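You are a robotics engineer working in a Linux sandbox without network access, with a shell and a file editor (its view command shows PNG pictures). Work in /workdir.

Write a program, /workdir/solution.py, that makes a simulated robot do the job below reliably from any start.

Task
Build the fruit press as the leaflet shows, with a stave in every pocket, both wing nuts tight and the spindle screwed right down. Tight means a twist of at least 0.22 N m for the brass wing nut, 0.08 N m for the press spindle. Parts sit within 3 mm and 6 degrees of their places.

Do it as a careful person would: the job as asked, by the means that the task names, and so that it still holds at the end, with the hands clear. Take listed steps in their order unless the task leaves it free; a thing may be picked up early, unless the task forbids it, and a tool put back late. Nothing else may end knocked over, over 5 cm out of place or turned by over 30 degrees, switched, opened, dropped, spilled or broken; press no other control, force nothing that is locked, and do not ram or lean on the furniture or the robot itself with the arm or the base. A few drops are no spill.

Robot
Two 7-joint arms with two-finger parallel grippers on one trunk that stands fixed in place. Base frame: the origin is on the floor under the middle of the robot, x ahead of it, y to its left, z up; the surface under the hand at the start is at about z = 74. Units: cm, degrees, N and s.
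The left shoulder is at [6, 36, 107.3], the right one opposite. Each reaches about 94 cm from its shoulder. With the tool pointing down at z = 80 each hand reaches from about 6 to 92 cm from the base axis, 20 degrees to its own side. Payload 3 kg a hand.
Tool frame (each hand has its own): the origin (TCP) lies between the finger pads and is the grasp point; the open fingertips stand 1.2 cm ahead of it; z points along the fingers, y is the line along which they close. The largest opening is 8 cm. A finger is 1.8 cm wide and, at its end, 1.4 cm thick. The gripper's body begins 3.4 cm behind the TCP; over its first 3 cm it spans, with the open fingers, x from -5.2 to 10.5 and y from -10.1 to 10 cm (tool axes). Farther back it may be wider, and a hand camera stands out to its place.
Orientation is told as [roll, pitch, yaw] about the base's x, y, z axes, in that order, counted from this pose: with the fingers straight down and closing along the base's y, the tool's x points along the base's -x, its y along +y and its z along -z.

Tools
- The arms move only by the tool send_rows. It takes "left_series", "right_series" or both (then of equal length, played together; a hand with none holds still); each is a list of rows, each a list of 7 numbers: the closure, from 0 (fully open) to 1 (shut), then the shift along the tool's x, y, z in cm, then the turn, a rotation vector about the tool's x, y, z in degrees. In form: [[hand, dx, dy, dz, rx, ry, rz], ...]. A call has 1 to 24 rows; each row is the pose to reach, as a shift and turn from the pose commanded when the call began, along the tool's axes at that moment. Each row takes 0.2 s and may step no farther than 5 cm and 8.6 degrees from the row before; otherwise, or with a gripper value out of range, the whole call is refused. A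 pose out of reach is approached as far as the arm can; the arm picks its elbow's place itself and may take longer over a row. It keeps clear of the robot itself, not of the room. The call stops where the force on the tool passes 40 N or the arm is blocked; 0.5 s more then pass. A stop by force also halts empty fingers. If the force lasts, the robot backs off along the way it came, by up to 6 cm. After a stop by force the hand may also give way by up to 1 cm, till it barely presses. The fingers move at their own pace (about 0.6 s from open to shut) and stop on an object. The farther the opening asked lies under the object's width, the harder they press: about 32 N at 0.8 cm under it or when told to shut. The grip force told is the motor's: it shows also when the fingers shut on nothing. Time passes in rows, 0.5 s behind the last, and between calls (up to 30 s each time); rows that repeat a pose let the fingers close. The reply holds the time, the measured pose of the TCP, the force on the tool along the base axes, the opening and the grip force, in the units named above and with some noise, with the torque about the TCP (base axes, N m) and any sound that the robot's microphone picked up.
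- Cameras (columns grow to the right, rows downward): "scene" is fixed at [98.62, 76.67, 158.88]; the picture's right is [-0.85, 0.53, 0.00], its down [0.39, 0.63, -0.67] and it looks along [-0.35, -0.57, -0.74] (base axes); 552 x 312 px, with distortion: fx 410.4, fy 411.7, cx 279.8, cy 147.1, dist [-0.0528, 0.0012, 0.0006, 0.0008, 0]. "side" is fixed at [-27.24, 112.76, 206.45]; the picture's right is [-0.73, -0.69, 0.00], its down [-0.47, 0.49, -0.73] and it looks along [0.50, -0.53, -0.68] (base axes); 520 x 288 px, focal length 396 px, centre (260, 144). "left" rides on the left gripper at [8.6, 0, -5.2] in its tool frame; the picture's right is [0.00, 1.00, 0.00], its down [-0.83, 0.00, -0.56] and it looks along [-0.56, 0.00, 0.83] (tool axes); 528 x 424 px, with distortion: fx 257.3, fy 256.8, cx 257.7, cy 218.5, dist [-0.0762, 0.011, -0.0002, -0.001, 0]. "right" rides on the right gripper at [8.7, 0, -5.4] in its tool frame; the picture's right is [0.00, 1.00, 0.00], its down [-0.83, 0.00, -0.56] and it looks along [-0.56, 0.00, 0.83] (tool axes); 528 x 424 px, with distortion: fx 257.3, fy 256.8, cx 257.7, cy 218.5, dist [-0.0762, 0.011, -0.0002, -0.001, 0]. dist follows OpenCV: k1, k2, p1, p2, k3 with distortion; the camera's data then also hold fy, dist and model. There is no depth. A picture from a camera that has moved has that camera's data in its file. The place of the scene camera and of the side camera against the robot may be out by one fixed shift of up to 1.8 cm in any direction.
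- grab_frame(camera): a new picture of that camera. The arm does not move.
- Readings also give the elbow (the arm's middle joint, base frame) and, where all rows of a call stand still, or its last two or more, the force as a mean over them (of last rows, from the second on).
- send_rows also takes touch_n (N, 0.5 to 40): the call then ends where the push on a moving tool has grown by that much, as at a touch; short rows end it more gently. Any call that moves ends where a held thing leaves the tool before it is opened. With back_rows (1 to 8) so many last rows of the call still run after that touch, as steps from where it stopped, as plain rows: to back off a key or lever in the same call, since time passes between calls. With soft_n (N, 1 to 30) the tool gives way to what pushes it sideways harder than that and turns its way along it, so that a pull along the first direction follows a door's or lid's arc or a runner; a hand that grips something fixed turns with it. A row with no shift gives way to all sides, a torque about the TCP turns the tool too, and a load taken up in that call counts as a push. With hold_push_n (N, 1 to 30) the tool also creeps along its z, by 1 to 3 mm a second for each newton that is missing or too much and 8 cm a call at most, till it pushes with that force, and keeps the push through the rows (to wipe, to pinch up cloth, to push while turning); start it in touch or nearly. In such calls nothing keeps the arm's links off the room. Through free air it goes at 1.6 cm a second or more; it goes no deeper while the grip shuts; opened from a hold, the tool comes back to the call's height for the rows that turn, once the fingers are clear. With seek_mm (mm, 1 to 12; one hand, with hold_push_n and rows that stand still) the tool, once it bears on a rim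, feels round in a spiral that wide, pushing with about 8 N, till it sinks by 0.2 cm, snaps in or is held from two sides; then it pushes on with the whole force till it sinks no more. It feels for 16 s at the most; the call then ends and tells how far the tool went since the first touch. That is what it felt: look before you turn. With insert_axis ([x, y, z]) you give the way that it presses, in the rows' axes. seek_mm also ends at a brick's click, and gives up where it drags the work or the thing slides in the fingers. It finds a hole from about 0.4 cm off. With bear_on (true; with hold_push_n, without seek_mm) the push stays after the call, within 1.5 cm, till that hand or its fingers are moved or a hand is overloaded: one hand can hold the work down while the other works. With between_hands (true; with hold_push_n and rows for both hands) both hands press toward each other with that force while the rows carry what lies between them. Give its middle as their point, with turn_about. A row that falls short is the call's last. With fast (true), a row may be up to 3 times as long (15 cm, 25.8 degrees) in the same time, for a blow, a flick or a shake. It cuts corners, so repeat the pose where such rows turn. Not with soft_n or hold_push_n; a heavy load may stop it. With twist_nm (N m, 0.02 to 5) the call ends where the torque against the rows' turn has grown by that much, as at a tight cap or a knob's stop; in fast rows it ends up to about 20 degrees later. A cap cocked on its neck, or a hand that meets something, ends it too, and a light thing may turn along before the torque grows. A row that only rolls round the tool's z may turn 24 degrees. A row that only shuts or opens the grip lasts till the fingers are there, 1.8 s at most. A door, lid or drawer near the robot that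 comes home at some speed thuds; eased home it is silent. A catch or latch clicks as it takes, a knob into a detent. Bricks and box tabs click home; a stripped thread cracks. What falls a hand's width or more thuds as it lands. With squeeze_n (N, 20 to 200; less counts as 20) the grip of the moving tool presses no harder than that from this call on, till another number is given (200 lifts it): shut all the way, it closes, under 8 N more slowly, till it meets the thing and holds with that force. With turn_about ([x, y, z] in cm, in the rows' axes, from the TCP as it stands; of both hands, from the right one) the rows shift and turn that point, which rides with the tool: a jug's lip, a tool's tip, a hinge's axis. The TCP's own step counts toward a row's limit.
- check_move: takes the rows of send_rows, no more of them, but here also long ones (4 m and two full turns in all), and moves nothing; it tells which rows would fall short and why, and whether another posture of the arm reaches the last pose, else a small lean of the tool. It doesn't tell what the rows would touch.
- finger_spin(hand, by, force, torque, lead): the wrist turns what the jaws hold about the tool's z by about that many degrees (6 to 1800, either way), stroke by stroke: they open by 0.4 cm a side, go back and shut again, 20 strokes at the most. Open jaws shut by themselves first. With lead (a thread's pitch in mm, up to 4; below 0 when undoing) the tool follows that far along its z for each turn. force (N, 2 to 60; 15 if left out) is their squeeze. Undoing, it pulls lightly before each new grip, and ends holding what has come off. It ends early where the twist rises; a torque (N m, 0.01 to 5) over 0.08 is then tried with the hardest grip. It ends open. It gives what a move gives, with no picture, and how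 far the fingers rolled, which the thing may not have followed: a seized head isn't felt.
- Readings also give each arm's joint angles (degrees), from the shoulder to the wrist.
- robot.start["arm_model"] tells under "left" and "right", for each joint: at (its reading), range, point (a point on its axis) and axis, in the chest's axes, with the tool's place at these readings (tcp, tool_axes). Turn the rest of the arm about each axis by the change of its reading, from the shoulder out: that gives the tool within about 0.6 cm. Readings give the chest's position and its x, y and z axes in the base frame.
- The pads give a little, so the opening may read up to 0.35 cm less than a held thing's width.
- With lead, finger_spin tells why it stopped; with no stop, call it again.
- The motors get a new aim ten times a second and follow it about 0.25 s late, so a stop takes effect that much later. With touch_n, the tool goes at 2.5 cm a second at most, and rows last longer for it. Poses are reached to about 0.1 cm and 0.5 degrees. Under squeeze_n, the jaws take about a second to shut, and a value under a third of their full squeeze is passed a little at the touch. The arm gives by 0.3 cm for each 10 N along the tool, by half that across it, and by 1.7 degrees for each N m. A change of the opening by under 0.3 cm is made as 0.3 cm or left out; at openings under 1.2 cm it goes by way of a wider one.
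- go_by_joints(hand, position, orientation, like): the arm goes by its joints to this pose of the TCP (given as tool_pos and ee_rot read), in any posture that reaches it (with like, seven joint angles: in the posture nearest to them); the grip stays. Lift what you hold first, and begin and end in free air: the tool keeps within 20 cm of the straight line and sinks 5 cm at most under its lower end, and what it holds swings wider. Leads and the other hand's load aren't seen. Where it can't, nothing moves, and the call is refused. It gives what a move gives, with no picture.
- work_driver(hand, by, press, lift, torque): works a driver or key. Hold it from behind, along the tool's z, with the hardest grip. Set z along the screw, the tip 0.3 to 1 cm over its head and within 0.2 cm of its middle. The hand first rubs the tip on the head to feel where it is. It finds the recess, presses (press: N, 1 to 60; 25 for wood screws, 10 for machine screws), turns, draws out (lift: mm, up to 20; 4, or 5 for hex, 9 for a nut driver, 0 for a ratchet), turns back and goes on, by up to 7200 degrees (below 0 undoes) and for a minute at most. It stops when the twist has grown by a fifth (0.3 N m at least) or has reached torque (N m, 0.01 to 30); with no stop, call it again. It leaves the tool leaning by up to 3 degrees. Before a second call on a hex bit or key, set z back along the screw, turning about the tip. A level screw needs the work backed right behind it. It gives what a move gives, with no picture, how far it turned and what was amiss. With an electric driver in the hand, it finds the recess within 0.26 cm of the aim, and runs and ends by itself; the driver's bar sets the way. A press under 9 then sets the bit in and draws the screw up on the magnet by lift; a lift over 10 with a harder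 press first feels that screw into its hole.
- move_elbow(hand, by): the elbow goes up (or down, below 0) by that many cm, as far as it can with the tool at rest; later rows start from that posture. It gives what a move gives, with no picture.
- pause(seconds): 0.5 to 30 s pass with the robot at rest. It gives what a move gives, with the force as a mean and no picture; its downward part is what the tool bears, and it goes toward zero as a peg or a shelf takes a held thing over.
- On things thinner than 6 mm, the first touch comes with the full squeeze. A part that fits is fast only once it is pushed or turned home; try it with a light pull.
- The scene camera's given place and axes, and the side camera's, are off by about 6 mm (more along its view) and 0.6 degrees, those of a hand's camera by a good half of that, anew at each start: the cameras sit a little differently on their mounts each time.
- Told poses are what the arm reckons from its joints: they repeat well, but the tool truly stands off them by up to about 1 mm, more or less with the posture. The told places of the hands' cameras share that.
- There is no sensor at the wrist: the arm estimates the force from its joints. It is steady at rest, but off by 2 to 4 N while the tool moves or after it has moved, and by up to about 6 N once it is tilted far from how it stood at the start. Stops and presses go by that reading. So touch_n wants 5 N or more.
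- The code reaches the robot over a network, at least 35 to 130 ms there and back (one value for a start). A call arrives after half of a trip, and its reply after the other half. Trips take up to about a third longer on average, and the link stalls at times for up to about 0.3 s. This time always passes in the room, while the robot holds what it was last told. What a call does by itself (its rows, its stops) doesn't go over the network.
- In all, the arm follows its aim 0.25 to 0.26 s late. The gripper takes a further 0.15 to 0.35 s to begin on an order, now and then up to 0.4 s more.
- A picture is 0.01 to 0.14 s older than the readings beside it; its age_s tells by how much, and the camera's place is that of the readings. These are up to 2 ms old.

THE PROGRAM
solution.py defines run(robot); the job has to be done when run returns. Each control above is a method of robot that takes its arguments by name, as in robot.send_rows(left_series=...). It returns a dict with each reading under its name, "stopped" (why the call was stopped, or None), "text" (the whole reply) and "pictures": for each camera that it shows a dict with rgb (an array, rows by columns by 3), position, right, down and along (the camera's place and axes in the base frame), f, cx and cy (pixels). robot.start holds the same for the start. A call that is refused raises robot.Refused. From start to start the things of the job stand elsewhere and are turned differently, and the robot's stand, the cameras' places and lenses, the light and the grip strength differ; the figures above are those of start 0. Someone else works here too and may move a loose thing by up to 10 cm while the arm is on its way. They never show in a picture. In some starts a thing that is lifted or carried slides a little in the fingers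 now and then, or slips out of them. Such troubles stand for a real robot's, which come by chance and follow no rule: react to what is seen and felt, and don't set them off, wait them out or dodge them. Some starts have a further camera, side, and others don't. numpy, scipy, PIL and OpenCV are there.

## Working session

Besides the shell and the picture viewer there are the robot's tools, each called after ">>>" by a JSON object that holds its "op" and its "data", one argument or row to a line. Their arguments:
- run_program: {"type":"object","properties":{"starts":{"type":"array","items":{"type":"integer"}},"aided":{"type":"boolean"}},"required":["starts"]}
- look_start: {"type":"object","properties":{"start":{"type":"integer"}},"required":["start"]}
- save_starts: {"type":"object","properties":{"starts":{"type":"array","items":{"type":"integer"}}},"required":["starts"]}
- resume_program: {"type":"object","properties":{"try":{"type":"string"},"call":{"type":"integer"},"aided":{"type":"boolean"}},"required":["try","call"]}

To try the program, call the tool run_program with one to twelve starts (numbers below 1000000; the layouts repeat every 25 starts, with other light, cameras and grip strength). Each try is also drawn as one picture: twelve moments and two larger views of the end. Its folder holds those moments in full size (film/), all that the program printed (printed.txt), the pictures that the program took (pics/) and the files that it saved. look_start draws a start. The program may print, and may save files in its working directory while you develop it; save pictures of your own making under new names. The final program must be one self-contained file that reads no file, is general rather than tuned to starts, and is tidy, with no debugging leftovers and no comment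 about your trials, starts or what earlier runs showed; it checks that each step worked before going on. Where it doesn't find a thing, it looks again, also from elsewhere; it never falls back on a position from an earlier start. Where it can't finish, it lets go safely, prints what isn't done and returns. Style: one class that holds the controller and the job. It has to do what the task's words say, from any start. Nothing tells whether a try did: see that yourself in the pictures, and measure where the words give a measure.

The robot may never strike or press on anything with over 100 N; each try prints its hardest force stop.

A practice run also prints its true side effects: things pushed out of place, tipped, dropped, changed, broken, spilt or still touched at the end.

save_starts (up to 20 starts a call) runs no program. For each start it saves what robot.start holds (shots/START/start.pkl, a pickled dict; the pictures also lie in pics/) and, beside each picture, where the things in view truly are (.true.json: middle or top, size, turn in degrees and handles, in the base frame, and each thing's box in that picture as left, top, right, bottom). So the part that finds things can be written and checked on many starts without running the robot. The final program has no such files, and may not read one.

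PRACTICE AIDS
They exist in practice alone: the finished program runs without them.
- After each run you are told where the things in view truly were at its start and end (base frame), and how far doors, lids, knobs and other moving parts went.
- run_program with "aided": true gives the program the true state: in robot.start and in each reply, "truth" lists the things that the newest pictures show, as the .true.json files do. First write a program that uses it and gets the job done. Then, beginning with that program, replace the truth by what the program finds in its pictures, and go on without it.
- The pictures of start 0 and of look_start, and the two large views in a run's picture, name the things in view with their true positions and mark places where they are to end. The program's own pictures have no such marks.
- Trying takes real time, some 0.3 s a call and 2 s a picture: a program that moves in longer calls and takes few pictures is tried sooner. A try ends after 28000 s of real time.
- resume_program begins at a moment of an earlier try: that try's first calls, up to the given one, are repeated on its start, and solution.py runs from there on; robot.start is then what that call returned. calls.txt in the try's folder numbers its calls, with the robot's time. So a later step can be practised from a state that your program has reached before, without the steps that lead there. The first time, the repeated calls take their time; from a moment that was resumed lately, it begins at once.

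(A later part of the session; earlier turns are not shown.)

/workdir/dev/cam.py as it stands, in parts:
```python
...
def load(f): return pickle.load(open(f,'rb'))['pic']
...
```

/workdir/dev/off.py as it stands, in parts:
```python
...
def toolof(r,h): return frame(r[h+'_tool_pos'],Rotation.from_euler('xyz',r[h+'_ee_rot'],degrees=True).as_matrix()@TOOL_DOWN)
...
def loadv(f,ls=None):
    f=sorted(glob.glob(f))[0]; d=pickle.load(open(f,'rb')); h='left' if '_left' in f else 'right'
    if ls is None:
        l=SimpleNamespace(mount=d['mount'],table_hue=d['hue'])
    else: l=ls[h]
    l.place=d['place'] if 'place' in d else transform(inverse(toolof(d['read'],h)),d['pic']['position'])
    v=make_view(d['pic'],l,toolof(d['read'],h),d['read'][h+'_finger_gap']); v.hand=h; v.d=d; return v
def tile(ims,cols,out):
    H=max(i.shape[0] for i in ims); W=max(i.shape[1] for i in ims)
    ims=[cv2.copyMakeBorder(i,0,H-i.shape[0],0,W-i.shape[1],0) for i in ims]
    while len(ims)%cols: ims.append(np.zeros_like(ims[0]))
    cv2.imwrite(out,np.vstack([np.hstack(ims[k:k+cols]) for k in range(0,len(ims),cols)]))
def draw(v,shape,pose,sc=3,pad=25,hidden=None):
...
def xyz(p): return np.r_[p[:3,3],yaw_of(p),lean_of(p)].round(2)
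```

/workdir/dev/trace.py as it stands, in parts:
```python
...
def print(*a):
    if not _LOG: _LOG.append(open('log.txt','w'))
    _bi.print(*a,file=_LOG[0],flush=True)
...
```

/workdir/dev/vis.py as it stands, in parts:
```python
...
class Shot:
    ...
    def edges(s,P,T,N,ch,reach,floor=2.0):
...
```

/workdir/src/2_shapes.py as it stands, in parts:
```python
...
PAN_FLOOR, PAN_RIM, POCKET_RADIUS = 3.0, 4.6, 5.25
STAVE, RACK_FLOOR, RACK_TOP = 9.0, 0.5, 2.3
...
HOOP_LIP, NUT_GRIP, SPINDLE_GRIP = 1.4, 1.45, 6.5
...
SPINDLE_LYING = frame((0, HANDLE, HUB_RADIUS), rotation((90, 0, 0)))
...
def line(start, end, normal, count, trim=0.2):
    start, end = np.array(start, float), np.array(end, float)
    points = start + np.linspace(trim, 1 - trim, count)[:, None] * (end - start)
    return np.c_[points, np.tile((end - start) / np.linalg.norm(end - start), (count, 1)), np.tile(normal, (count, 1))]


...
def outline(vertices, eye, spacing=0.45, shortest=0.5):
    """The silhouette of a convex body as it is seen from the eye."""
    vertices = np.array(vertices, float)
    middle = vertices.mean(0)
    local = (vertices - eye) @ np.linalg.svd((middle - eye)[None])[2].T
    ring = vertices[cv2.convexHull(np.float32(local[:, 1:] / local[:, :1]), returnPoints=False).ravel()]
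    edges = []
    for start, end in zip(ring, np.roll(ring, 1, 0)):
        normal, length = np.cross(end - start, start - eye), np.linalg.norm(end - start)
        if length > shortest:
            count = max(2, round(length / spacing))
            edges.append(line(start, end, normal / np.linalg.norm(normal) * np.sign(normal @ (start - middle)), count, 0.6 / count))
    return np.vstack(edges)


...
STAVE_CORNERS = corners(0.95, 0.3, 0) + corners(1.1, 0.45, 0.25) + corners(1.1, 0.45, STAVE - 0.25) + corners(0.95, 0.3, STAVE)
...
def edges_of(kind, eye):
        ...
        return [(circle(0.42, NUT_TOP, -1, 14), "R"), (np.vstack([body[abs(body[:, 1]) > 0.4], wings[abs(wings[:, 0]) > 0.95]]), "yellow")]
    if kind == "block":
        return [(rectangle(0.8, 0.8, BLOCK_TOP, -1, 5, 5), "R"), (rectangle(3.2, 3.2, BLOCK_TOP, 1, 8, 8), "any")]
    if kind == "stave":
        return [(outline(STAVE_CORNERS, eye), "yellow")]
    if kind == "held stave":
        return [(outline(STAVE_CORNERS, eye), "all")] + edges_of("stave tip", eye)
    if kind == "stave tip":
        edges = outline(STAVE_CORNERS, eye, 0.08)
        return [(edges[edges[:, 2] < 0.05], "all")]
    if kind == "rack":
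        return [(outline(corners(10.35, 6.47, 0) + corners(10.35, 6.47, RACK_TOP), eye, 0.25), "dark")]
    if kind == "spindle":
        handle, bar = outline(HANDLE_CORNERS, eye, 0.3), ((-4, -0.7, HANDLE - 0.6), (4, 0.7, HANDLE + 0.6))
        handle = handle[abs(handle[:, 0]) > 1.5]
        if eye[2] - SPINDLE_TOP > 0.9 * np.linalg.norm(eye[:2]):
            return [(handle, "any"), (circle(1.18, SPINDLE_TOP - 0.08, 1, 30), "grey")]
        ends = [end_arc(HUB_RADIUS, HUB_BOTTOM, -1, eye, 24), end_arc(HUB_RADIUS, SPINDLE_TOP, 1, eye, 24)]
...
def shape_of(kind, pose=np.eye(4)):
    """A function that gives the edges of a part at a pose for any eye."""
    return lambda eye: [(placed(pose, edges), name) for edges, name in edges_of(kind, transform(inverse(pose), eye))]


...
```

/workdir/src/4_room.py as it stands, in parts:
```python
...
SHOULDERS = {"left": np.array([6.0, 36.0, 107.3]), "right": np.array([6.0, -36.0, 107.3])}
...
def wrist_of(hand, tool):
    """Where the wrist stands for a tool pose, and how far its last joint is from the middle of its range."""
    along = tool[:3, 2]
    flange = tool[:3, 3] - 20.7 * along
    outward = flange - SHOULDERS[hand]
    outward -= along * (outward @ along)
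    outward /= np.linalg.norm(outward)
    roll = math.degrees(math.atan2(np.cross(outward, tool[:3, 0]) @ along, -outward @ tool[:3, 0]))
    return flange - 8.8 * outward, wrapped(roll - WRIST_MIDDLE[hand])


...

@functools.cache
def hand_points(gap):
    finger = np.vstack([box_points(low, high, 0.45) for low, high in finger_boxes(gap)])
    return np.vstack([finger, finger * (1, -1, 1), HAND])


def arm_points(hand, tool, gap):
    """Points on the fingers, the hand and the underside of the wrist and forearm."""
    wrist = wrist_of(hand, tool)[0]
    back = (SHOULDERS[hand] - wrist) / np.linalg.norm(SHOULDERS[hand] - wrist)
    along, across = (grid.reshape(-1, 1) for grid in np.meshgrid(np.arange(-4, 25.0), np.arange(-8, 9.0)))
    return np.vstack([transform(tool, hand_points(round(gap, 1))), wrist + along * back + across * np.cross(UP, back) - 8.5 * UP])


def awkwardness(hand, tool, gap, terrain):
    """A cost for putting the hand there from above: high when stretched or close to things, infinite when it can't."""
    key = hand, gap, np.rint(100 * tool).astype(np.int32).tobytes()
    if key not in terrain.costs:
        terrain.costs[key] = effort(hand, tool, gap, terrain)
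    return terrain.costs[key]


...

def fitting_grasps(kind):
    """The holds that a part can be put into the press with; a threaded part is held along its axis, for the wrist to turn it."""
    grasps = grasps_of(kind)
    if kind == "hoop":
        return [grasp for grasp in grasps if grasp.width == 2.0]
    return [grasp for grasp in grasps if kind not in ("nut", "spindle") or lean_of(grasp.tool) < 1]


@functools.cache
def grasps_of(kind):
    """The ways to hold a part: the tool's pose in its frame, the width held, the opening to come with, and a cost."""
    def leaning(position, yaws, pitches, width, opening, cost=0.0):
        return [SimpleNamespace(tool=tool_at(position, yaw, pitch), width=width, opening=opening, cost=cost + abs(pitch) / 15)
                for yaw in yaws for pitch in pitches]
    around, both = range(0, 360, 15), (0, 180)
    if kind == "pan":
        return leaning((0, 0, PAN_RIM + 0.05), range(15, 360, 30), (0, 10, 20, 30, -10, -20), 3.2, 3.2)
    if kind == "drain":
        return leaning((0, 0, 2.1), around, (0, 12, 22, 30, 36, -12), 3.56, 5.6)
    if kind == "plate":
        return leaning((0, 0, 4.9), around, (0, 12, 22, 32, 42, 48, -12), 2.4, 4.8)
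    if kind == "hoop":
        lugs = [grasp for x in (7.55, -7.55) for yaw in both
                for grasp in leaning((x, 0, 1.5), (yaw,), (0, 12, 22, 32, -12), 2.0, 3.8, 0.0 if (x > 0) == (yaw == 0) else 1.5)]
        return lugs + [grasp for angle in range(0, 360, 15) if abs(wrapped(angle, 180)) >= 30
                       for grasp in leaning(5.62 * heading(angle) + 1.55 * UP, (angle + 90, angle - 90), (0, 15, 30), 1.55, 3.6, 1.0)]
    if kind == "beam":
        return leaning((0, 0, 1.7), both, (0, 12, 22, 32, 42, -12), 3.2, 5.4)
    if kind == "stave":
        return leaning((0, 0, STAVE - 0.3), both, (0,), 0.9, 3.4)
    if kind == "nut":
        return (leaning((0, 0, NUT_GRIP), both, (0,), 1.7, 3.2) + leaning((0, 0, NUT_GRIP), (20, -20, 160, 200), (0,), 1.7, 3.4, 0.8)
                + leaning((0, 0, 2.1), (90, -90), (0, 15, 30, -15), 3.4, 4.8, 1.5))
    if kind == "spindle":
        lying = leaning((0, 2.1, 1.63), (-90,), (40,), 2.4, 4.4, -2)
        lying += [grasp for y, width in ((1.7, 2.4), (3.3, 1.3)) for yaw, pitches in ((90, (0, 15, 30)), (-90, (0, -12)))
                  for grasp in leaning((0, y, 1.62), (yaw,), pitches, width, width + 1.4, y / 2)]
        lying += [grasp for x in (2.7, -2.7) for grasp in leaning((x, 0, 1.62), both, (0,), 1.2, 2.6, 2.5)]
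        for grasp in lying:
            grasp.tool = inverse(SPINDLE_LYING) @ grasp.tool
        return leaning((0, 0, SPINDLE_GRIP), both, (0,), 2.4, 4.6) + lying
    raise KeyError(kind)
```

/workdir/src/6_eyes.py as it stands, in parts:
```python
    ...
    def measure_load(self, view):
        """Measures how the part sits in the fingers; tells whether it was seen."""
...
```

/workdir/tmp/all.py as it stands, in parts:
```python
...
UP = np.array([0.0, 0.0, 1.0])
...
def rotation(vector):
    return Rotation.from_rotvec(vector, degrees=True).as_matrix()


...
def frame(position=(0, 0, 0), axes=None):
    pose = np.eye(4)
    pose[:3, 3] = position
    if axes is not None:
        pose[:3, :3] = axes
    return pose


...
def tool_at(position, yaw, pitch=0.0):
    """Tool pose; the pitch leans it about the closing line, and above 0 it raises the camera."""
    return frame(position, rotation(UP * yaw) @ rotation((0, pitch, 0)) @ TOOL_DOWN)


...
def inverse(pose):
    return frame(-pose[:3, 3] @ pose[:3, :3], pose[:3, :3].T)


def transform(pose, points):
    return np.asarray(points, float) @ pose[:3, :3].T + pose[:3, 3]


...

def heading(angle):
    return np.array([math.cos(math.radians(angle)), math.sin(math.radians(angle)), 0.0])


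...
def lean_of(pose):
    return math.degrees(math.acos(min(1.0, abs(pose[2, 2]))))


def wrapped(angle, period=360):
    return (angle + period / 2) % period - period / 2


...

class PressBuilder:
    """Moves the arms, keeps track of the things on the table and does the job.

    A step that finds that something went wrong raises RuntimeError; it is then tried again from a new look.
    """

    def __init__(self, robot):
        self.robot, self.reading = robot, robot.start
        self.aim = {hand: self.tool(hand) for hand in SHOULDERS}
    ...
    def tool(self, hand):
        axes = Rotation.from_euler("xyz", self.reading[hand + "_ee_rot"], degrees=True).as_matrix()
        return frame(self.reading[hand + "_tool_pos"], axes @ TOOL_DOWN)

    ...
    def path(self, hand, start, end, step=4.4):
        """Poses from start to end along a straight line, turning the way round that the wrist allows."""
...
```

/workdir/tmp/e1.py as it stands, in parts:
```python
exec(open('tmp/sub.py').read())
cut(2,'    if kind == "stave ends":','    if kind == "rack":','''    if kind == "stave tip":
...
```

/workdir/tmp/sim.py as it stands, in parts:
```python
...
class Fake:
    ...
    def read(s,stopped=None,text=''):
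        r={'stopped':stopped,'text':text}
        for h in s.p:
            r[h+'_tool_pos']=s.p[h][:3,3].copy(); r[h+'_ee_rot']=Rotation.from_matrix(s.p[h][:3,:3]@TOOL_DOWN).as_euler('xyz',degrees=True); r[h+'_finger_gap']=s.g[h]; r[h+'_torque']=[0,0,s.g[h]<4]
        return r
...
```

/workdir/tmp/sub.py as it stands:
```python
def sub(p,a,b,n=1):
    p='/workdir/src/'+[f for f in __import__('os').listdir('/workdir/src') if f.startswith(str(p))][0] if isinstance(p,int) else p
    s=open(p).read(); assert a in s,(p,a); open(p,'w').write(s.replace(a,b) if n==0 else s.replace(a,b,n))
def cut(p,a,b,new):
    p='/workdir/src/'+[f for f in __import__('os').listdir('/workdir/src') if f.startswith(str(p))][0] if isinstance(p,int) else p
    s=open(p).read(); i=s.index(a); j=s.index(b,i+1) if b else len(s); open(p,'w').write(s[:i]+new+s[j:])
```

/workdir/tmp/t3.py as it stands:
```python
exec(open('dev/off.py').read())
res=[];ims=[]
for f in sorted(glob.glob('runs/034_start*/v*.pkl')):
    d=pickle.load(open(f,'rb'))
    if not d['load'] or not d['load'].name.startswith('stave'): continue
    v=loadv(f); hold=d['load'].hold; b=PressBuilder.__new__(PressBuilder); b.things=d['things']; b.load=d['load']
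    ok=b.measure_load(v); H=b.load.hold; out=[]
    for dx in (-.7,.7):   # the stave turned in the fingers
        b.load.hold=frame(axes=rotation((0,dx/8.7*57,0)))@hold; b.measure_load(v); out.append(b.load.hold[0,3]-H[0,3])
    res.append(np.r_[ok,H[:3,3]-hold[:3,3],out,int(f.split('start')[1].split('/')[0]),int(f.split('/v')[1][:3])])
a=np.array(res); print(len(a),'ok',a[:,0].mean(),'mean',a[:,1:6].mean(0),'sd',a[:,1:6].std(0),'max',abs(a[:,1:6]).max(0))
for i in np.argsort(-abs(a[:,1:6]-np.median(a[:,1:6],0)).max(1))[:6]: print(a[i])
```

```bash
cd /workdir; sed -i 's/outline(STAVE_CORNERS, eye, 0.08)/outline(STAVE_CORNERS, eye, 0.04)/' src/2_shapes.py; python3 tmp/t3.py; cat > tmp/t4.py <<'EOF'
exec(open('dev/off.py').read())
ims=[]
for f in ['runs/034_start9/v045*','runs/034_start1/v074*','runs/034_start8/v069*']:
    v=loadv(f); d=v.d; hold=d['load'].hold; b=PressBuilder.__new__(PressBuilder); b.things=d['things']; b.load=d['load']
    for dx in (0,-.7,.7):
        b.load.hold=h=frame(axes=rotation((0,dx/8.7*57,0)))@hold
        if dx: ims.append(draw(v,shape_of('held stave',h),v.tool,3,50)[::-1,::-1])
        b.measure_load(v); ims.append(draw(v,shape_of('held stave',b.load.hold),v.tool,3,50)[::-1,::-1])
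tile(ims,10,'tmp/a.png')
EOF
python3 tmp/t4.py; ls tmp/st*.pkl | wc -l
```

```text
116 ok 1.0 mean [-0.037 -0.009 -0.01  -0.547  0.206] sd [0.066 0.041 0.024 0.058 0.275] max [0.26  0.097 0.076 0.715 0.872]
[ 1.    -0.021 -0.02  -0.03  -0.639  0.872  9.    45.   ]
[ 1.    -0.191 -0.014  0.    -0.387  0.734  1.    74.   ]
[ 1.     0.007  0.032  0.003 -0.639  0.722  3.    49.   ]
[ 1.    -0.162  0.003 -0.042 -0.448  0.713  8.    69.   ]
[ 1.    -0.179 -0.045 -0.039 -0.482  0.671  4.    63.   ]
[ 1.    -0.142 -0.049 -0.015 -0.512  0.658  1.    66.   ]
24
```

View /workdir/tmp/a.png

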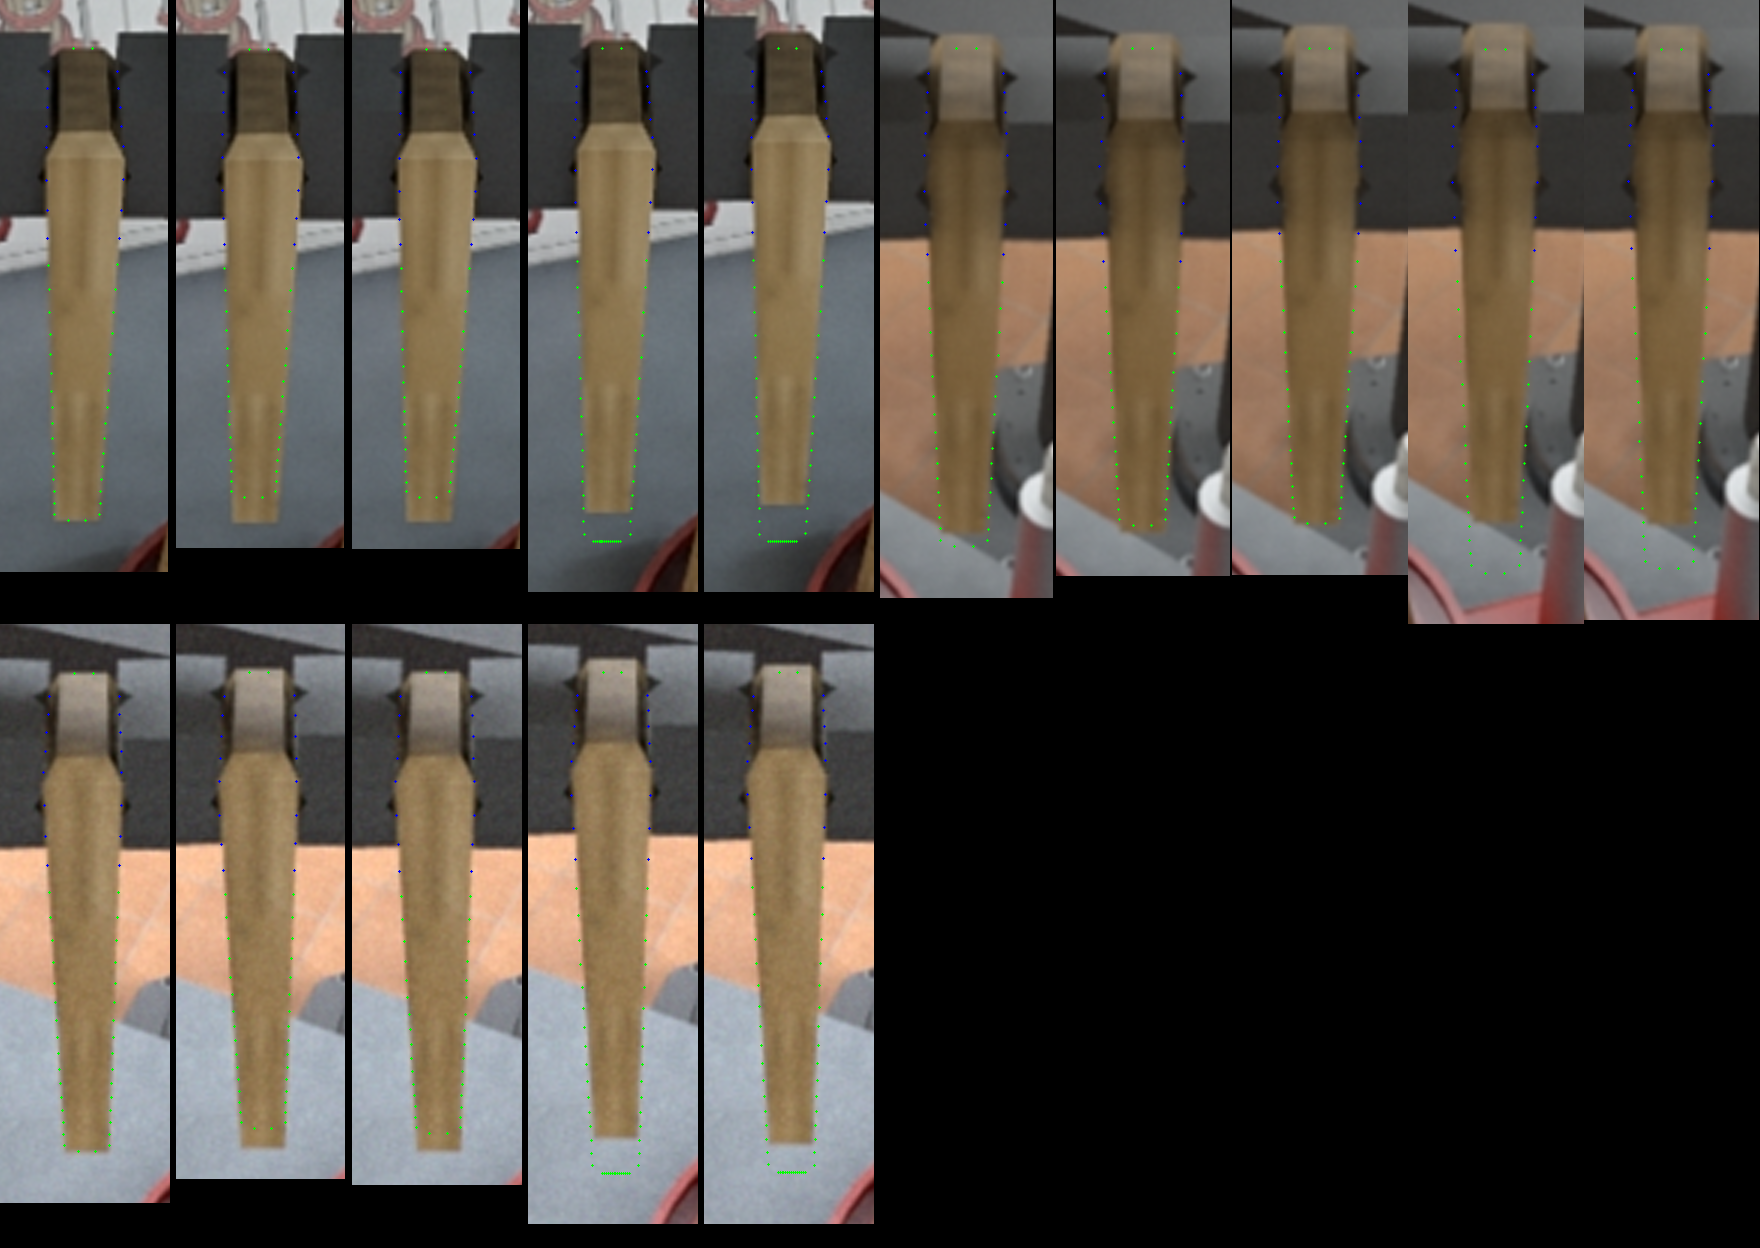

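```bash
cd /workdir; python3 - <<'EOF'
exec(open('tmp/sub.py').read())
sub(2,'edges[edges[:, 2] < 0.05], "all"','edges[(edges[:, 2] < 0.3) & (abs(edges[:, 4]) > 0.9)], "all"')
sub(2,'outline(STAVE_CORNERS, eye, 0.04)','outline(STAVE_CORNERS, eye, 0.06)')
EOF
python3 tmp/t3.py; python3 tmp/sim.py $(seq 1 12) | cut -c1-300
```

```text
116 ok 1.0 mean [-0.044 -0.009 -0.011 -0.04  -0.002] sd [0.095 0.041 0.027 0.08  0.029] max [0.471 0.097 0.081 0.65  0.11 ]
[ 1.    -0.001 -0.021 -0.017 -0.65  -0.015  3.    43.   ]
[ 1.    -0.105  0.038 -0.009 -0.556 -0.014  8.    53.   ]
[ 1.    -0.471 -0.053  0.076  0.024  0.089  4.    64.   ]
[ 1.    -0.455 -0.004 -0.081 -0.091 -0.02   1.    74.   ]
[ 1.    -0.315 -0.039  0.051  0.028  0.069  4.    65.   ]
[ 1.    -0.307 -0.064 -0.069 -0.094 -0.014 12.    70.   ]
1 10s c338 pan NONE pan l/14 [-10.  -4.] -45 spindl:r0/3.6 >(64,-28) pan None/6 [0. 0.] 0 first :r0/1.5 >(72,-16) spindl:r40/0.7 drain:l0/2.0 hoop:r0/1.6 >(83,-25) hoop:r0/2.3 plate:l0/1.8 beam:r0/0.8 first :r0/1.6 second:l0/2.9 spindl:l0/2.1 | ['The press is built.'] []
2 10s c329 pan l/8 [-12.  -4.] 30 pan None/0 [0. 0.] 0 first :r0/1.6 >(67,-25) spindl:r0/2.7 >(51,-49) spindl:r40/0.7 drain:l0/1.8 hoop:r0/3.1 plate:l12/1.5 >(74,50) plate:l0/1.8 beam:r0/0.8 first :r0/1.5 second:r0/3.0 spindl:r0/0.8 | ['The press is built.'] []
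3 7s c314 pan None/0 [0. 0.] 0 first :r0/2.9 >(62,-40) spindl:r0/3.2 >(51,-53) spindl:r40/1.0 drain:l0/1.8 hoop:r0/2.0 plate:l0/1.8 beam:r0/0.1 first :r0/1.4 second:r0/2.2 spindl:r0/0.0 | ['The press is built.'] []
4 8s c323 pan l/6 [-8.  0.] 15 pan None/1 [0. 0.] 0 first :r0/1.3 >(63,-37) spindl:r0/2.5 >(56,-45) spindl:r40/0.8 drain:l0/1.8 hoop:r0/1.8 plate:l0/1.9 beam:r0/0.0 first :r0/2.3 second:r0/1.5 spindl:r0/0.1 | ['The press is built.'] []
5 6s c301 pan None/2 [0. 0.] 0 spindl:r0/0.9 >(40,-39) spindl:r40/0.7 drain:l0/1.8 hoop:l0/2.9 plate:l0/1.9 beam:r0/1.1 first :l0/1.9 second:r0/1.9 spindl:r0/0.9 | ['The press is built.'] []
6 4s c38 pan l/8 [-8.  4.] -60 pan None/0 [0. 0.] 0 | ["Trouble: the drain can't be reached.", 'Not done: drain, stave 1, stave 2, stave 3, stave 4, stave 5, stave 6, stave 7, stave 8, stave 9, stave 10, stave 11, stave 12, hoop, plate, beam, first nut, second nut, spindle.'] []
7 7s c316 pan l/7 [-6. -2.] -45 pan None/0 [0. 0.] 0 spindl:r0/1.7 >(54,-31) spindl:r40/0.7 drain:l0/1.8 hoop:r0/2.4 plate:l0/1.8 beam:r0/0.8 first :r0/3.3 second:r0/1.5 spindl:l0/1.6 | ['The press is built.'] []
8 7s c314 pan l/20 [-14.  -4.] -45 pan None/11 [0. 0.] 0 spindl:r0/4.5 >(66,-46) spindl:r40/1.1 drain:l0/2.1 hoop:r0/2.4 plate:l0/1.8 beam:r32/3.9 first :r0/3.3 second:r0/2.8 spindl:r0/0.7 | ['The press is built.'] []
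9 6s c315 pan None/0 [0. 0.] 0 first :r0/1.7 >(62,-37) spindl:r0/2.5 >(83,-42) spindl:r40/1.0 drain:l0/1.8 hoop:r0/1.9 plate:l0/1.8 beam:r0/0.1 first :r0/1.7 second:r0/1.4 spindl:r0/0.1 | ['The press is built.'] []
10 9s c341 PULL pan l/8 [-10.   2.] 45 pan None/0 [0. 0.] 0 second:r0/1.9 >(60,-37) spindl:r0/2.5 >(72,-38) spindl:r40/0.7 drain:l0/2.3 hoop:r0/2.3 plate:l12/1.8 >(79,50) plate:l0/1.8 beam:r0/0.0 first :r0/4.1 second:r0/1.4 spindl:r0/0.1 | ['The press is built.'] []
11 6s c77 pan l/22 [-12.  -6.] -60 pan l/22 [-12.  -6.] -60 pan None/13 [0. 0.] 0 first :r0/0.0 >(65,-23) spindl:l0/4.0 >(65,66) spindl:l40/1.6 | ["Trouble: the drain can't be reached.", 'Not done: drain, stave 1, stave 2, stave 3, stave 4, stave 5, stave 6, stave 7, stave 8, stave 9, stave 10, stav
12 9s c331 pan l/19 [-6. -4.] 30 pan None/13 [0. 0.] 0 first :r0/1.5 >(73,-23) spindl:r0/3.2 >(62,-34) spindl:r40/0.7 drain:l22/5.0 hoop:r0/4.6 plate:l22/2.9 >(80,51) plate:l0/1.8 beam:r12/2.1 first :r0/1.5 second:r0/3.9 spindl:r0/0.9 | ['The press is built.'] []
```

```bash
cd /workdir; grep -B6 -A5 "v74 fit" runs/034_start1/log.txt | cut -c1-170 | head -24; echo; grep -B4 -A4 -E "v6[45] fit" runs/034_start4/log.txt | cut -c1-170 | head -34
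```

```text
== STATE fit_partstave11 after call 411
The stave 11 is in place.
===== fit_part ('stave 12',) c 411 t 652.5 v 72
     v73 fit share 0.62 moved [-0.06  0.24  0.  ] [ 0.    0.   -0.29] 
    lower left 0.03 err [ 0. -0.] [-0.03  0.3   0.1 ] c416 t661.6 l [ 56.75  52.06  83.23 -84.1    0.3 ] F[1.0, 1.5, -0.9] M[-0.03, 0.13, -0.05] gap 3.35
  took stave 12 cost 2.2 at [  56.75   52.06   74.5  -264.2     0.  ] c419 t665.1 l [ 56.73  52.1   85.63 -84.1    0.41] F[-1.0, -0.2, -1.2] M[0.16, -0.07, -0.06] gap 0.8
     v74 fit share 0.71 moved [0.17 0.14 0.25] [-3.77  5.52  0.03] 
     v74 fit share 0.81 moved [-0.45 -0.26 -0.01] [-0.02 -0.35  0.05] 
    hold [-0.55 -0.    8.74] [   0.19   -0.34 -179.95]
     v74 fit share 0.92 moved [0.02 0.07 0.  ] [0.   0.   0.03] 
    pan True [ 64.91  10.97  74.   -41.31   0.  ]
    lower left 0.26 err [ 0.02 -0.  ] [-0.03  0.01  0.26] c425 t675.3 l [  62.48   15.6    85.7  -146.      0.22] F[-1.9, 2.3, 5.5] M[-0.02, -0.05, -0.02] gap 0.83
== STATE fit_partstave12 after call 427
The stave 12 is in place.
===== fit_part ('hoop',) c 427 t 678.1 v 74

    hold [0.29 0.03 8.62] [  3.18   0.45 179.79]
     v63 fit share 0.90 moved [ 0.02 -0.02  0.  ] [0.   0.   0.02] 
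    pan True [  64.93    1.05   74.   -262.1     0.  ]
    lower left 1.96 err [ 0.03 -0.02] [-0.15  0.15 -0.03] c366 t561.9 l [ 61.78  -3.13  87.28 -37.32   2.06] F[0.6, 2.1, 1.4] M[-0.16, -0.19, 0.1] gap 0.85 stop
     v64 fit share 0.82 moved [ 0.05 -0.03 -0.03] [-0.42 -0.36 -0.03] 
     v64 fit share 0.38 moved [-0.29  0.13  0.05] [ 5.3   4.26 -0.21] 
    hold [0.14 0.02 8.65] [  2.34   0.28 179.83]
     v64 fit share 0.92 moved [-0.01  0.01  0.  ] [ 0.    0.   -0.04] 
    pan True [  64.91    1.06   74.   -262.14    0.  ]
    lower left 1.94 err [-0.03 -0.01] [ 0.09  0.17 -0.01] c373 t570.9 l [ 61.66  -3.08  87.29 -37.3    1.32] F[0.6, 1.3, 0.9] M[-0.23, 0.07, -0.12] gap 0.83 stop
     v65 fit share 0.85 moved [ 0.11 -0.08 -0.06] [-0.76 -0.77  0.  ] 
     v65 fit share 0.56 moved [-0.27  0.17  0.12] [2.51 2.82 0.04] 
    hold [-0.15 -0.    8.71] [  0.65   0.05 179.85]
     v65 fit share 0.89 moved [-0.01  0.01  0.  ] [ 0.    0.   -0.03] 
    pan True [  64.91    1.07   74.   -262.17    0.  ]
    lower left 0.30 err [0.04 0.  ] [ 0.05 -0.15 -0.08] c381 t581.1 l [ 61.51  -2.91  85.71 -37.4    0.51] F[1.1, 1.3, 6.3] M[-0.06, -0.14, -0.03] gap 0.83
== STATE fit_partstave11 after call 383
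The stave 11 is in place.
```

```bash
cd /workdir; python3 - <<'EOF'
exec(open('tmp/sub.py').read())
cut(4,'def arm_points(','def awkwardness','''def arm_points(hand, tool, gap):
    """Points on the fingers, the hand and the underside of the wrist and forearm, which dips as the tool leans."""
    wrist = wrist_of(hand, tool)[0]
    back = (SHOULDERS[hand] - wrist) / np.linalg.norm(SHOULDERS[hand] - wrist)
    along, across = (grid.reshape(-1, 1) for grid in np.meshgrid(np.arange(-4, 25.0), np.arange(-8, 9.0)))
    underside = wrist + along * back + across * np.cross(UP, back) - (5.3 + 6.4 * np.linalg.norm(tool[:2, 2])) * UP
    return np.vstack([transform(tool, hand_points(round(gap, 1))), underside])


''')
sub(4,'''        return leaning((0, 0, 2.1), around, (0, 12, 22, 30, 36, -12), 3.56, 5.6)
''','''        fingertips = [grasp for yaw in around for grasp in leaning(0.9 * heading(yaw) + 2.75 * UP, (yaw,), (14, 18, 22, 26), 3.56, 5.6, 3.0)]
        return leaning((0, 0, 2.1), around, (0, 12, 22, 30, 36, -12), 3.56, 5.6) + fingertips
''')
EOF
(python3 tmp/sim.py 6 11 12 > tmp/s1.txt & python3 tmp/sim.py 20 24 13 16 > tmp/s2.txt; wait); cat tmp/s1.txt tmp/s2.txt | cut -c1-330
```

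```text
6 9s c300 pan l/8 [-8.  4.] -60 pan None/0 [0. 0.] 0 drain:l26/7.9 hoop:r0/3.1 plate:l22/2.5 >(75,50) plate:l0/1.8 beam:r0/0.8 first :r0/1.4 second:r0/2.7 spindl:r5/0.1 | ['The press is built.'] []
11 10s c337 pan l/22 [-12.  -6.] -60 pan l/22 [-12.  -6.] -60 pan None/13 [0. 0.] 0 first :r0/0.0 >(65,-23) spindl:l0/4.0 >(65,66) spindl:l40/1.6 drain:l22/7.5 hoop:r12/3.9 plate:l42/4.6 >(76,60) plate:l0/1.8 beam:r0/0.4 first :r0/3.3 second:r0/1.5 spindl:r0/1.6 | ['The press is built.'] []
12 9s c332 pan l/19 [-6. -4.] 30 pan None/13 [0. 0.] 0 first :r0/1.5 >(73,-23) spindl:r0/3.2 >(62,-34) spindl:r40/0.7 drain:l22/4.6 hoop:r0/4.6 plate:l22/2.9 >(80,51) plate:l0/1.8 beam:r12/2.1 first :r0/1.5 second:r0/3.9 spindl:r0/0.9 | ['The press is built.'] []
20 16s c66 pan l/7 [-2. -4.] 60 pan None/0 [0. 0.] 0 second:r0/0.6 >(73,-27) spindl:r40/2.4 | ["Trouble: the drain can't be reached.", 'Not done: drain, stave 1, stave 2, stave 3, stave 4, stave 5, stave 6, stave 7, stave 8, stave 9, stave 10, stave 11, stave 12, hoop, plate, beam, first nut, second nut, spindle.'] []
24 6s c39 pan l/6 [-10.  -2.] 0 pan None/0 [0. 0.] 0 | ["Trouble: the spindle can't be reached.", 'Not done: drain, stave 1, stave 2, stave 3, stave 4, stave 5, stave 6, stave 7, stave 8, stave 9, stave 10, stave 11, stave 12, hoop, plate, beam, first nut, second nut, spindle.'] []
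13 10s c323 pan l/5 [-6. -2.] 0 pan None/1 [0. 0.] 0 spindl:r0/2.6 >(71,-34) spindl:r40/1.0 drain:r22/7.4 hoop:r0/1.9 plate:l32/3.6 >(54,22) plate:l0/1.8 beam:r0/0.1 first :r0/1.4 second:r0/2.6 spindl:r0/0.1 | ['The press is built.'] []
16 5s c277 pan None/1 [0. 0.] 0 drain:l22/8.4 hoop:r0/2.1 plate:l0/2.7 beam:r0/0.0 first :r0/1.6 second:r0/1.5 spindl:r0/1.4 | ['The press is built.'] []
```

```bash
cd /workdir; grep -n -B3 -A2 "hand met" runs/034_start11/log.txt | cut -c1-200 | head -14; ls shots | head -30 | tr '\n' ' '; cat > tmp/t5.py <<'EOF'
exec(open('dev/off.py').read())
S=pickle.load(open('shots/11/start.pkl','rb')) if os.path.exists('shots/11/start.pkl') else pickle.load(open(sorted(glob.glob('shots/*/start.pkl'))[0],'rb'))
def fk(h,q,chest):
    M=S['arm_model'][h]; T=np.eye(4); out=[]
    for j,a in zip(M['joints'],q):
        p,ax=np.array(j['point']),np.array(j['axis']); out.append((transform(T,p)+chest,T[:3,:3]@ax))
        T=T@frame(p,rotation(ax*(a-j['at'])))@frame(-p)
    return out,transform(T,M['tcp'])+chest
if __name__=='__main__':
  print(S['arm_model']['left'].keys())
  for f in sorted(glob.glob('runs/034_start*/v*.pkl')):
    d=pickle.load(open(f,'rb')); h='left' if '_left' in f else 'right'; r=d['read']; T=toolof(r,h)
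    if lean_of(T)<19 or T[2,3]>86: continue
    J,tcp=fk(h,r[h+'_joint angles'],np.array(r['chest position']))
    w=wrist_of(h,T)[0]; back=SHOULDERS[h]-w; back/=np.linalg.norm(back); ax=np.cross(T[:3,2],back); ax/=np.linalg.norm(ax)
    print(f[9:-4],xyz(T),'w err',(J[5][0]-w).round(1),'ax6',J[5][1].round(2),'pred',ax.round(2),'fore',(-J[4][1]).round(2),back.round(2))
EOF
python3 tmp/t5.py | cut -c1-220 | awk 'NR<26'
```

```text
79-      !! 219 send_rows ['the left forearm leant on something, up to 32 N', 'hardest press of base, trunk or arm so far: 32 N']
80-    lower left 1.18 err [0.36 0.17] [ 0.07 -0.91  0.2 ] c219 t363.1 l [  92.69   35.28   77.28 -164.8    30.9 ] F[0.2, 0.5, 0.6] M[0.09, 0.09, -0.02] gap 5.6
81-      !! 220 send_rows ['the left forearm leant on something, up to 33 N', 'hardest press of base, trunk or arm so far: 32 N']
82:Trouble: the hand met something above the drain.
83-      !! 221 send_rows ['hardest press of base, trunk or arm so far: 32 N']
84-      !! 222 send_rows ['hardest press of base, trunk or arm so far: 32 N']
--
87-      !! 225 send_rows ['the left forearm leant on something, up to 32 N', 'hardest press of base, trunk or arm so far: 32 N']
88-    lower left 1.15 err [0.37 0.13] [ 0.04 -0.82 -0.  ] c225 t371.2 l [  92.71   35.23   77.25 -165.     30.8 ] F[-0.2, -0.2, -0.5] M[0.15, 0.05, -0.01] gap 5.6
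89-      !! 226 send_rows ['the left forearm leant on something, up to 32 N', 'hardest press of base, trunk or arm so far: 32 N']
90:Trouble: the hand met something above the drain.
91-      !! 227 send_rows ['hardest press of base, trunk or arm so far: 32 N']
92-      !! 228 send_rows ['hardest press of base, trunk or arm so far: 32 N']
--
0 1 10 11 12 13 14 15 16 17 18 19 2 20 21 22 23 24 3 4 5 6 7 8 9 dict_keys(['at', 'range', 'point', 'axis', 'slides', 'tcp', 'tool_axes'])Traceback (most recent call last):
  File "/workdir/tmp/t5.py", line 14, in <module>
    J,tcp=fk(h,r[h+'_joint angles'],np.array(r['chest position']))
          ~~^^^^^^^^^^^^^^^^^^^^^^^^^^^^^^^^^^^^^^^^^^^^^^^^^^^^^^
  File "/workdir/tmp/t5.py", line 5, in fk
    for j,a in zip(M['joints'],q):
                   ~^^^^^^^^^^
KeyError: 'joints'
```

```bash
cd /workdir; sed -i "s/for j,a in zip(M\['joints'\],q):/for j,a in zip([dict(point=p,axis=x,at=t) for p,x,t in zip(M['point'],M['axis'],M['at'])],q):/" tmp/t5.py; python3 tmp/t5.py > tmp/o.txt; (grep start11 tmp/o.txt | head -3; grep -v start11 tmp/o.txt | awk 'NR%3==0' | head -14) | cut -c1-220
```

```text
start11/v047_right [  64.63  -48.03   82.14 -264.59   39.8 ] w err [ 2.6 -4.   3.4] ax6 [-0.71  0.51 -0.48] pred [-0.12  0.76 -0.64] fore [-0.54  0.04  0.84] [-0.98 -0.    0.18]
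start11/v051_left [  92.51   35.19   82.67 -164.95   30.1 ] w err [0.7 3.  0.8] ax6 [0.37 0.87 0.34] pred [0.06 0.98 0.18] fore [ 0.86 -0.18 -0.48] [-0.99  0.03  0.16]
start11/v052_left [  92.27   35.06   82.57 -165.2    29.9 ] w err [0.8 3.1 0.9] ax6 [0.38 0.86 0.33] pred [0.06 0.98 0.18] fore [ 0.86 -0.19 -0.48] [-0.99  0.03  0.16]
start10/v039_right [  67.33  -34.09   82.18 -253.26   39.6 ] w err [ 3.1 -3.2  3.2] ax6 [-0.79  0.38 -0.48] pred [-0.28  0.72 -0.64] fore [-0.55 -0.1   0.83] [-0.96 -0.23  0.17]
start12/v045_left [ 64.29  13.63  84.1  -62.4   21.9 ] w err [1.2 1.9 0.4] ax6 [0.64 0.75 0.15] pred [0.43 0.87 0.23] fore [ 0.63 -0.4  -0.67] [-0.9   0.43  0.02]
start3/v032_right [ 54.58 -56.62  82.09 -48.96  40.2 ] w err [1.1 1.5 0.4] ax6 [0.64 0.75 0.13] pred [0.49 0.83 0.26] fore [-0.57  0.36  0.74] [-0.87  0.49  0.07]
start6/v038_left [  92.4    23.94   82.57 -180.06   35.8 ] w err [1.5 3.7 1.1] ax6 [0.51 0.78 0.37] pred [0.17 0.98 0.12] fore [ 0.82 -0.31 -0.48] [-0.97  0.15  0.19]
start8/v074_right [  91.    -39.79   82.25 -223.85   32.  ] w err [ 0.5 -2.1  1.2] ax6 [-0.33  0.8  -0.5 ] pred [-0.09  0.9  -0.43] fore [-0.85 -0.03  0.52] [-0.99 -0.02  0.15]
```

```bash
cd /workdir; python3 - <<'EOF'
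exec(open('tmp/sub.py').read())
cut(4,'def arm_points(','def awkwardness','''def arm_points(hand, tool, gap):
    """Points on the fingers, the hand and the underside of the wrist and forearm, which is less certain as the tool leans."""
    wrist = wrist_of(hand, tool)[0]
    forearm = unit(unit(SHOULDERS[hand] - wrist) + (0, SHOULDERS[hand][1] / 300, 0.36))
    along, across = (grid.reshape(-1, 1) for grid in np.meshgrid(np.arange(-4, 21.0), np.arange(-12, 13.0)))
    depth = 5.2 + np.linalg.norm(tool[:2, 2]) * abs(across) / 6 + np.minimum(along, 0) / 2
    underside = wrist + along * forearm + across * unit(np.cross(tool[:3, 2], forearm)) - depth * UP
    return np.vstack([transform(tool, hand_points(round(gap, 1))), underside])


''')
sub(1,'def heading(angle):','''def unit(vector):
    return vector / np.linalg.norm(vector)


def heading(angle):''')
sub(4,'''    outward = flange - SHOULDERS[hand]
    outward -= along * (outward @ along)
    outward /= np.linalg.norm(outward)
''','''    outward = flange - SHOULDERS[hand]
    outward = unit(outward - along * (outward @ along))
''')
sub(2,'np.tile((end - start) / np.linalg.norm(end - start), (count, 1))','np.tile(unit(end - start), (count, 1))')
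sub(2,'normal / np.linalg.norm(normal) * np.sign','unit(normal) * np.sign')
cut(4,'def fitting_grasps(kind):','@functools.cache\ndef grasps_of','''def fitting_grasps(kind):
    """The holds that a part can be put into the press with."""
    return [grasp for grasp in grasps_of(kind) if grasp.fits]


''')
cut(4,'def grasps_of(kind):','class PressBuilder','''def grasps_of(kind):
    """The ways to hold a part: the tool's pose in its frame, the width held, the opening to come with, a cost, and whether the
    part can be put into the press with it. A threaded part is put in with the tool along its axis, for the wrist to turn it."""
    def leaning(position, yaws, pitches, width, opening, cost=0.0, fits=True):
        return [SimpleNamespace(tool=tool_at(position, yaw, pitch), width=width, opening=opening, cost=cost + abs(pitch) / 15, fits=fits)
                for yaw in yaws for pitch in pitches]
    around, both = range(0, 360, 15), (0, 180)
    if kind == "pan":
        return leaning((0, 0, PAN_RIM + 0.05), range(15, 360, 30), (0, 10, 20, 30, -10, -20), 3.2, 3.2)
    if kind == "drain":
        fingertips = [grasp for yaw in around for grasp in leaning(0.9 * heading(yaw) + 2.75 * UP, (yaw,), (14, 18, 22, 26), 3.56, 5.6, 3, False)]
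        return leaning((0, 0, 2.1), around, (0, 12, 22, 30, 36, -12), 3.56, 5.6) + fingertips
    if kind == "plate":
        return leaning((0, 0, 4.9), around, (0, 12, 22, 32, 42, 48, -12), 2.4, 4.8)
    if kind == "hoop":
        lugs = [grasp for x in (7.55, -7.55) for yaw in both
                for grasp in leaning((x, 0, 1.5), (yaw,), (0, 12, 22, 32, -12), 2.0, 3.8, 0.0 if (x > 0) == (yaw == 0) else 1.5)]
        return lugs + [grasp for angle in around if abs(wrapped(angle, 180)) >= 30
                       for grasp in leaning(5.62 * heading(angle) + 1.55 * UP, (angle + 90, angle - 90), (0, 15, 30), 1.55, 3.6, 1.0, False)]
    if kind == "beam":
        return leaning((0, 0, 1.7), both, (0, 12, 22, 32, 42, -12), 3.2, 5.4)
    if kind == "stave":
        return leaning((0, 0, STAVE - 0.3), both, (0,), 0.9, 3.4)
    if kind == "nut":
        return (leaning((0, 0, NUT_GRIP), both, (0,), 1.7, 3.2) + leaning((0, 0, NUT_GRIP), (20, -20, 160, 200), (0,), 1.7, 3.4, 0.8)
                + leaning((0, 0, 2.1), (90, -90), (0,), 3.4, 4.8, 1.5) + leaning((0, 0, 2.1), (90, -90), (15, 30, -15), 3.4, 4.8, 1.5, False))
    if kind == "spindle":
        lying = leaning((0, 2.1, 1.63), (-90,), (40,), 2.4, 4.4, -2, False)
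        lying += [grasp for y, width in ((1.7, 2.4), (3.3, 1.3)) for yaw, pitches in ((90, (0, 15, 30)), (-90, (0, -12)))
                  for grasp in leaning((0, y, 1.62), (yaw,), pitches, width, width + 1.4, y / 2, False)]
        lying += [grasp for x in (2.7, -2.7) for grasp in leaning((x, 0, 1.62), both, (0,), 1.2, 2.6, 2.5, False)]
        for grasp in lying:
            grasp.tool = inverse(SPINDLE_LYING) @ grasp.tool
        return leaning((0, 0, SPINDLE_GRIP), both, (0,), 2.4, 4.6) + lying
    raise KeyError(kind)


''')
EOF
(python3 tmp/sim.py $(seq 1 12) > tmp/s1.txt & python3 tmp/sim.py $(seq 13 20) 22 23 24 > tmp/s2.txt; wait); cat tmp/s1.txt tmp/s2.txt | sed -e 's/The press is built./OK/' -e 's/Not done.*//' -e 's/hoop:.*|/|/' | cut -c1-200; ls tmp/st*.pkl | tr '\n' ' '
```

```text
tmp/st1.pkl tmp/st10.pkl tmp/st11.pkl tmp/st12.pkl tmp/st13.pkl tmp/st14.pkl tmp/st15.pkl tmp/st16.pkl tmp/st17.pkl tmp/st18.pkl tmp/st19.pkl tmp/st2.pkl tmp/st20.pkl tmp/st21.pkl tmp/st22.pkl tmp/st23.pkl tmp/st24.pkl tmp/st3.pkl tmp/st4.pkl tmp/st5.pkl tmp/st6.pkl tmp/st7.pkl tmp/st8.pkl tmp/st9.pkl Traceback (most recent call last):
  File "<stdin>", line 32, in <module>
  File "<string>", line 6, in cut
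ValueError: substring not found
Traceback (most recent call last):
  File "/workdir/tmp/sim.py", line 52, in <module>
    for i in [int(a) for a in sys.argv[1:] if a[0]!='-']: b=sim(i)
                                                            ~~~^^^
  File "/workdir/tmp/sim.py", line 48, in sim
    try: b.build()
         ~~~~~~~^^
  File "/workdir/tmp/all.py", line 1453, in build
    ready = all(self.attempt(step) for step in (self.survey, self.prepare_pan, self.lay_out))
  File "/workdir/tmp/all.py", line 1453, in <genexpr>
    ready = all(self.attempt(step) for step in (self.survey, self.prepare_pan, self.lay_out))
                ~~~~~~~~~~~~^^^^^^
  File "/workdir/tmp/all.py", line 1441, in attempt
    step(*arguments)
    ~~~~^^^^^^^^^^^^
  File "/workdir/tmp/all.py", line 1332, in lay_out
    plan = self.plan(name, self.seats(name), fitting_grasps(thing.kind), terrain=later)
                                             ~~~~~~~~~~~~~~^^^^^^^^^^^^
  File "/workdir/tmp/all.py", line 662, in fitting_grasps
    return [grasp for grasp in grasps_of(kind) if grasp.fits]
                                                  ^^^^^^^^^^
AttributeError: 'types.SimpleNamespace' object has no attribute 'fits'
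Traceback (most recent call last):
  File "/workdir/tmp/sim.py", line 52, in <module>
    for i in [int(a) for a in sys.argv[1:] if a[0]!='-']: b=sim(i)
                                                            ~~~^^^
  File "/workdir/tmp/sim.py", line 48, in sim
    try: b.build()
         ~~~~~~~^^
  File "/workdir/tmp/all.py", line 1453, in build
    ready = all(self.attempt(step) for step in (self.survey, self.prepare_pan, self.lay_out))
  File "/workdir/tmp/all.py", line 1453, in <genexpr>
    ready = all(self.attempt(step) for step in (self.survey, self.prepare_pan, self.lay_out))
                ~~~~~~~~~~~~^^^^^^
  File "/workdir/tmp/all.py", line 1441, in attempt
    step(*arguments)
    ~~~~^^^^^^^^^^^^
  File "/workdir/tmp/all.py", line 1332, in lay_out
    plan = self.plan(name, self.seats(name), fitting_grasps(thing.kind), terrain=later)
                                             ~~~~~~~~~~~~~~^^^^^^^^^^^^
  File "/workdir/tmp/all.py", line 662, in fitting_grasps
    return [grasp for grasp in grasps_of(kind) if grasp.fits]
                                                  ^^^^^^^^^^
AttributeError: 'types.SimpleNamespace' object has no attribute 'fits'
```

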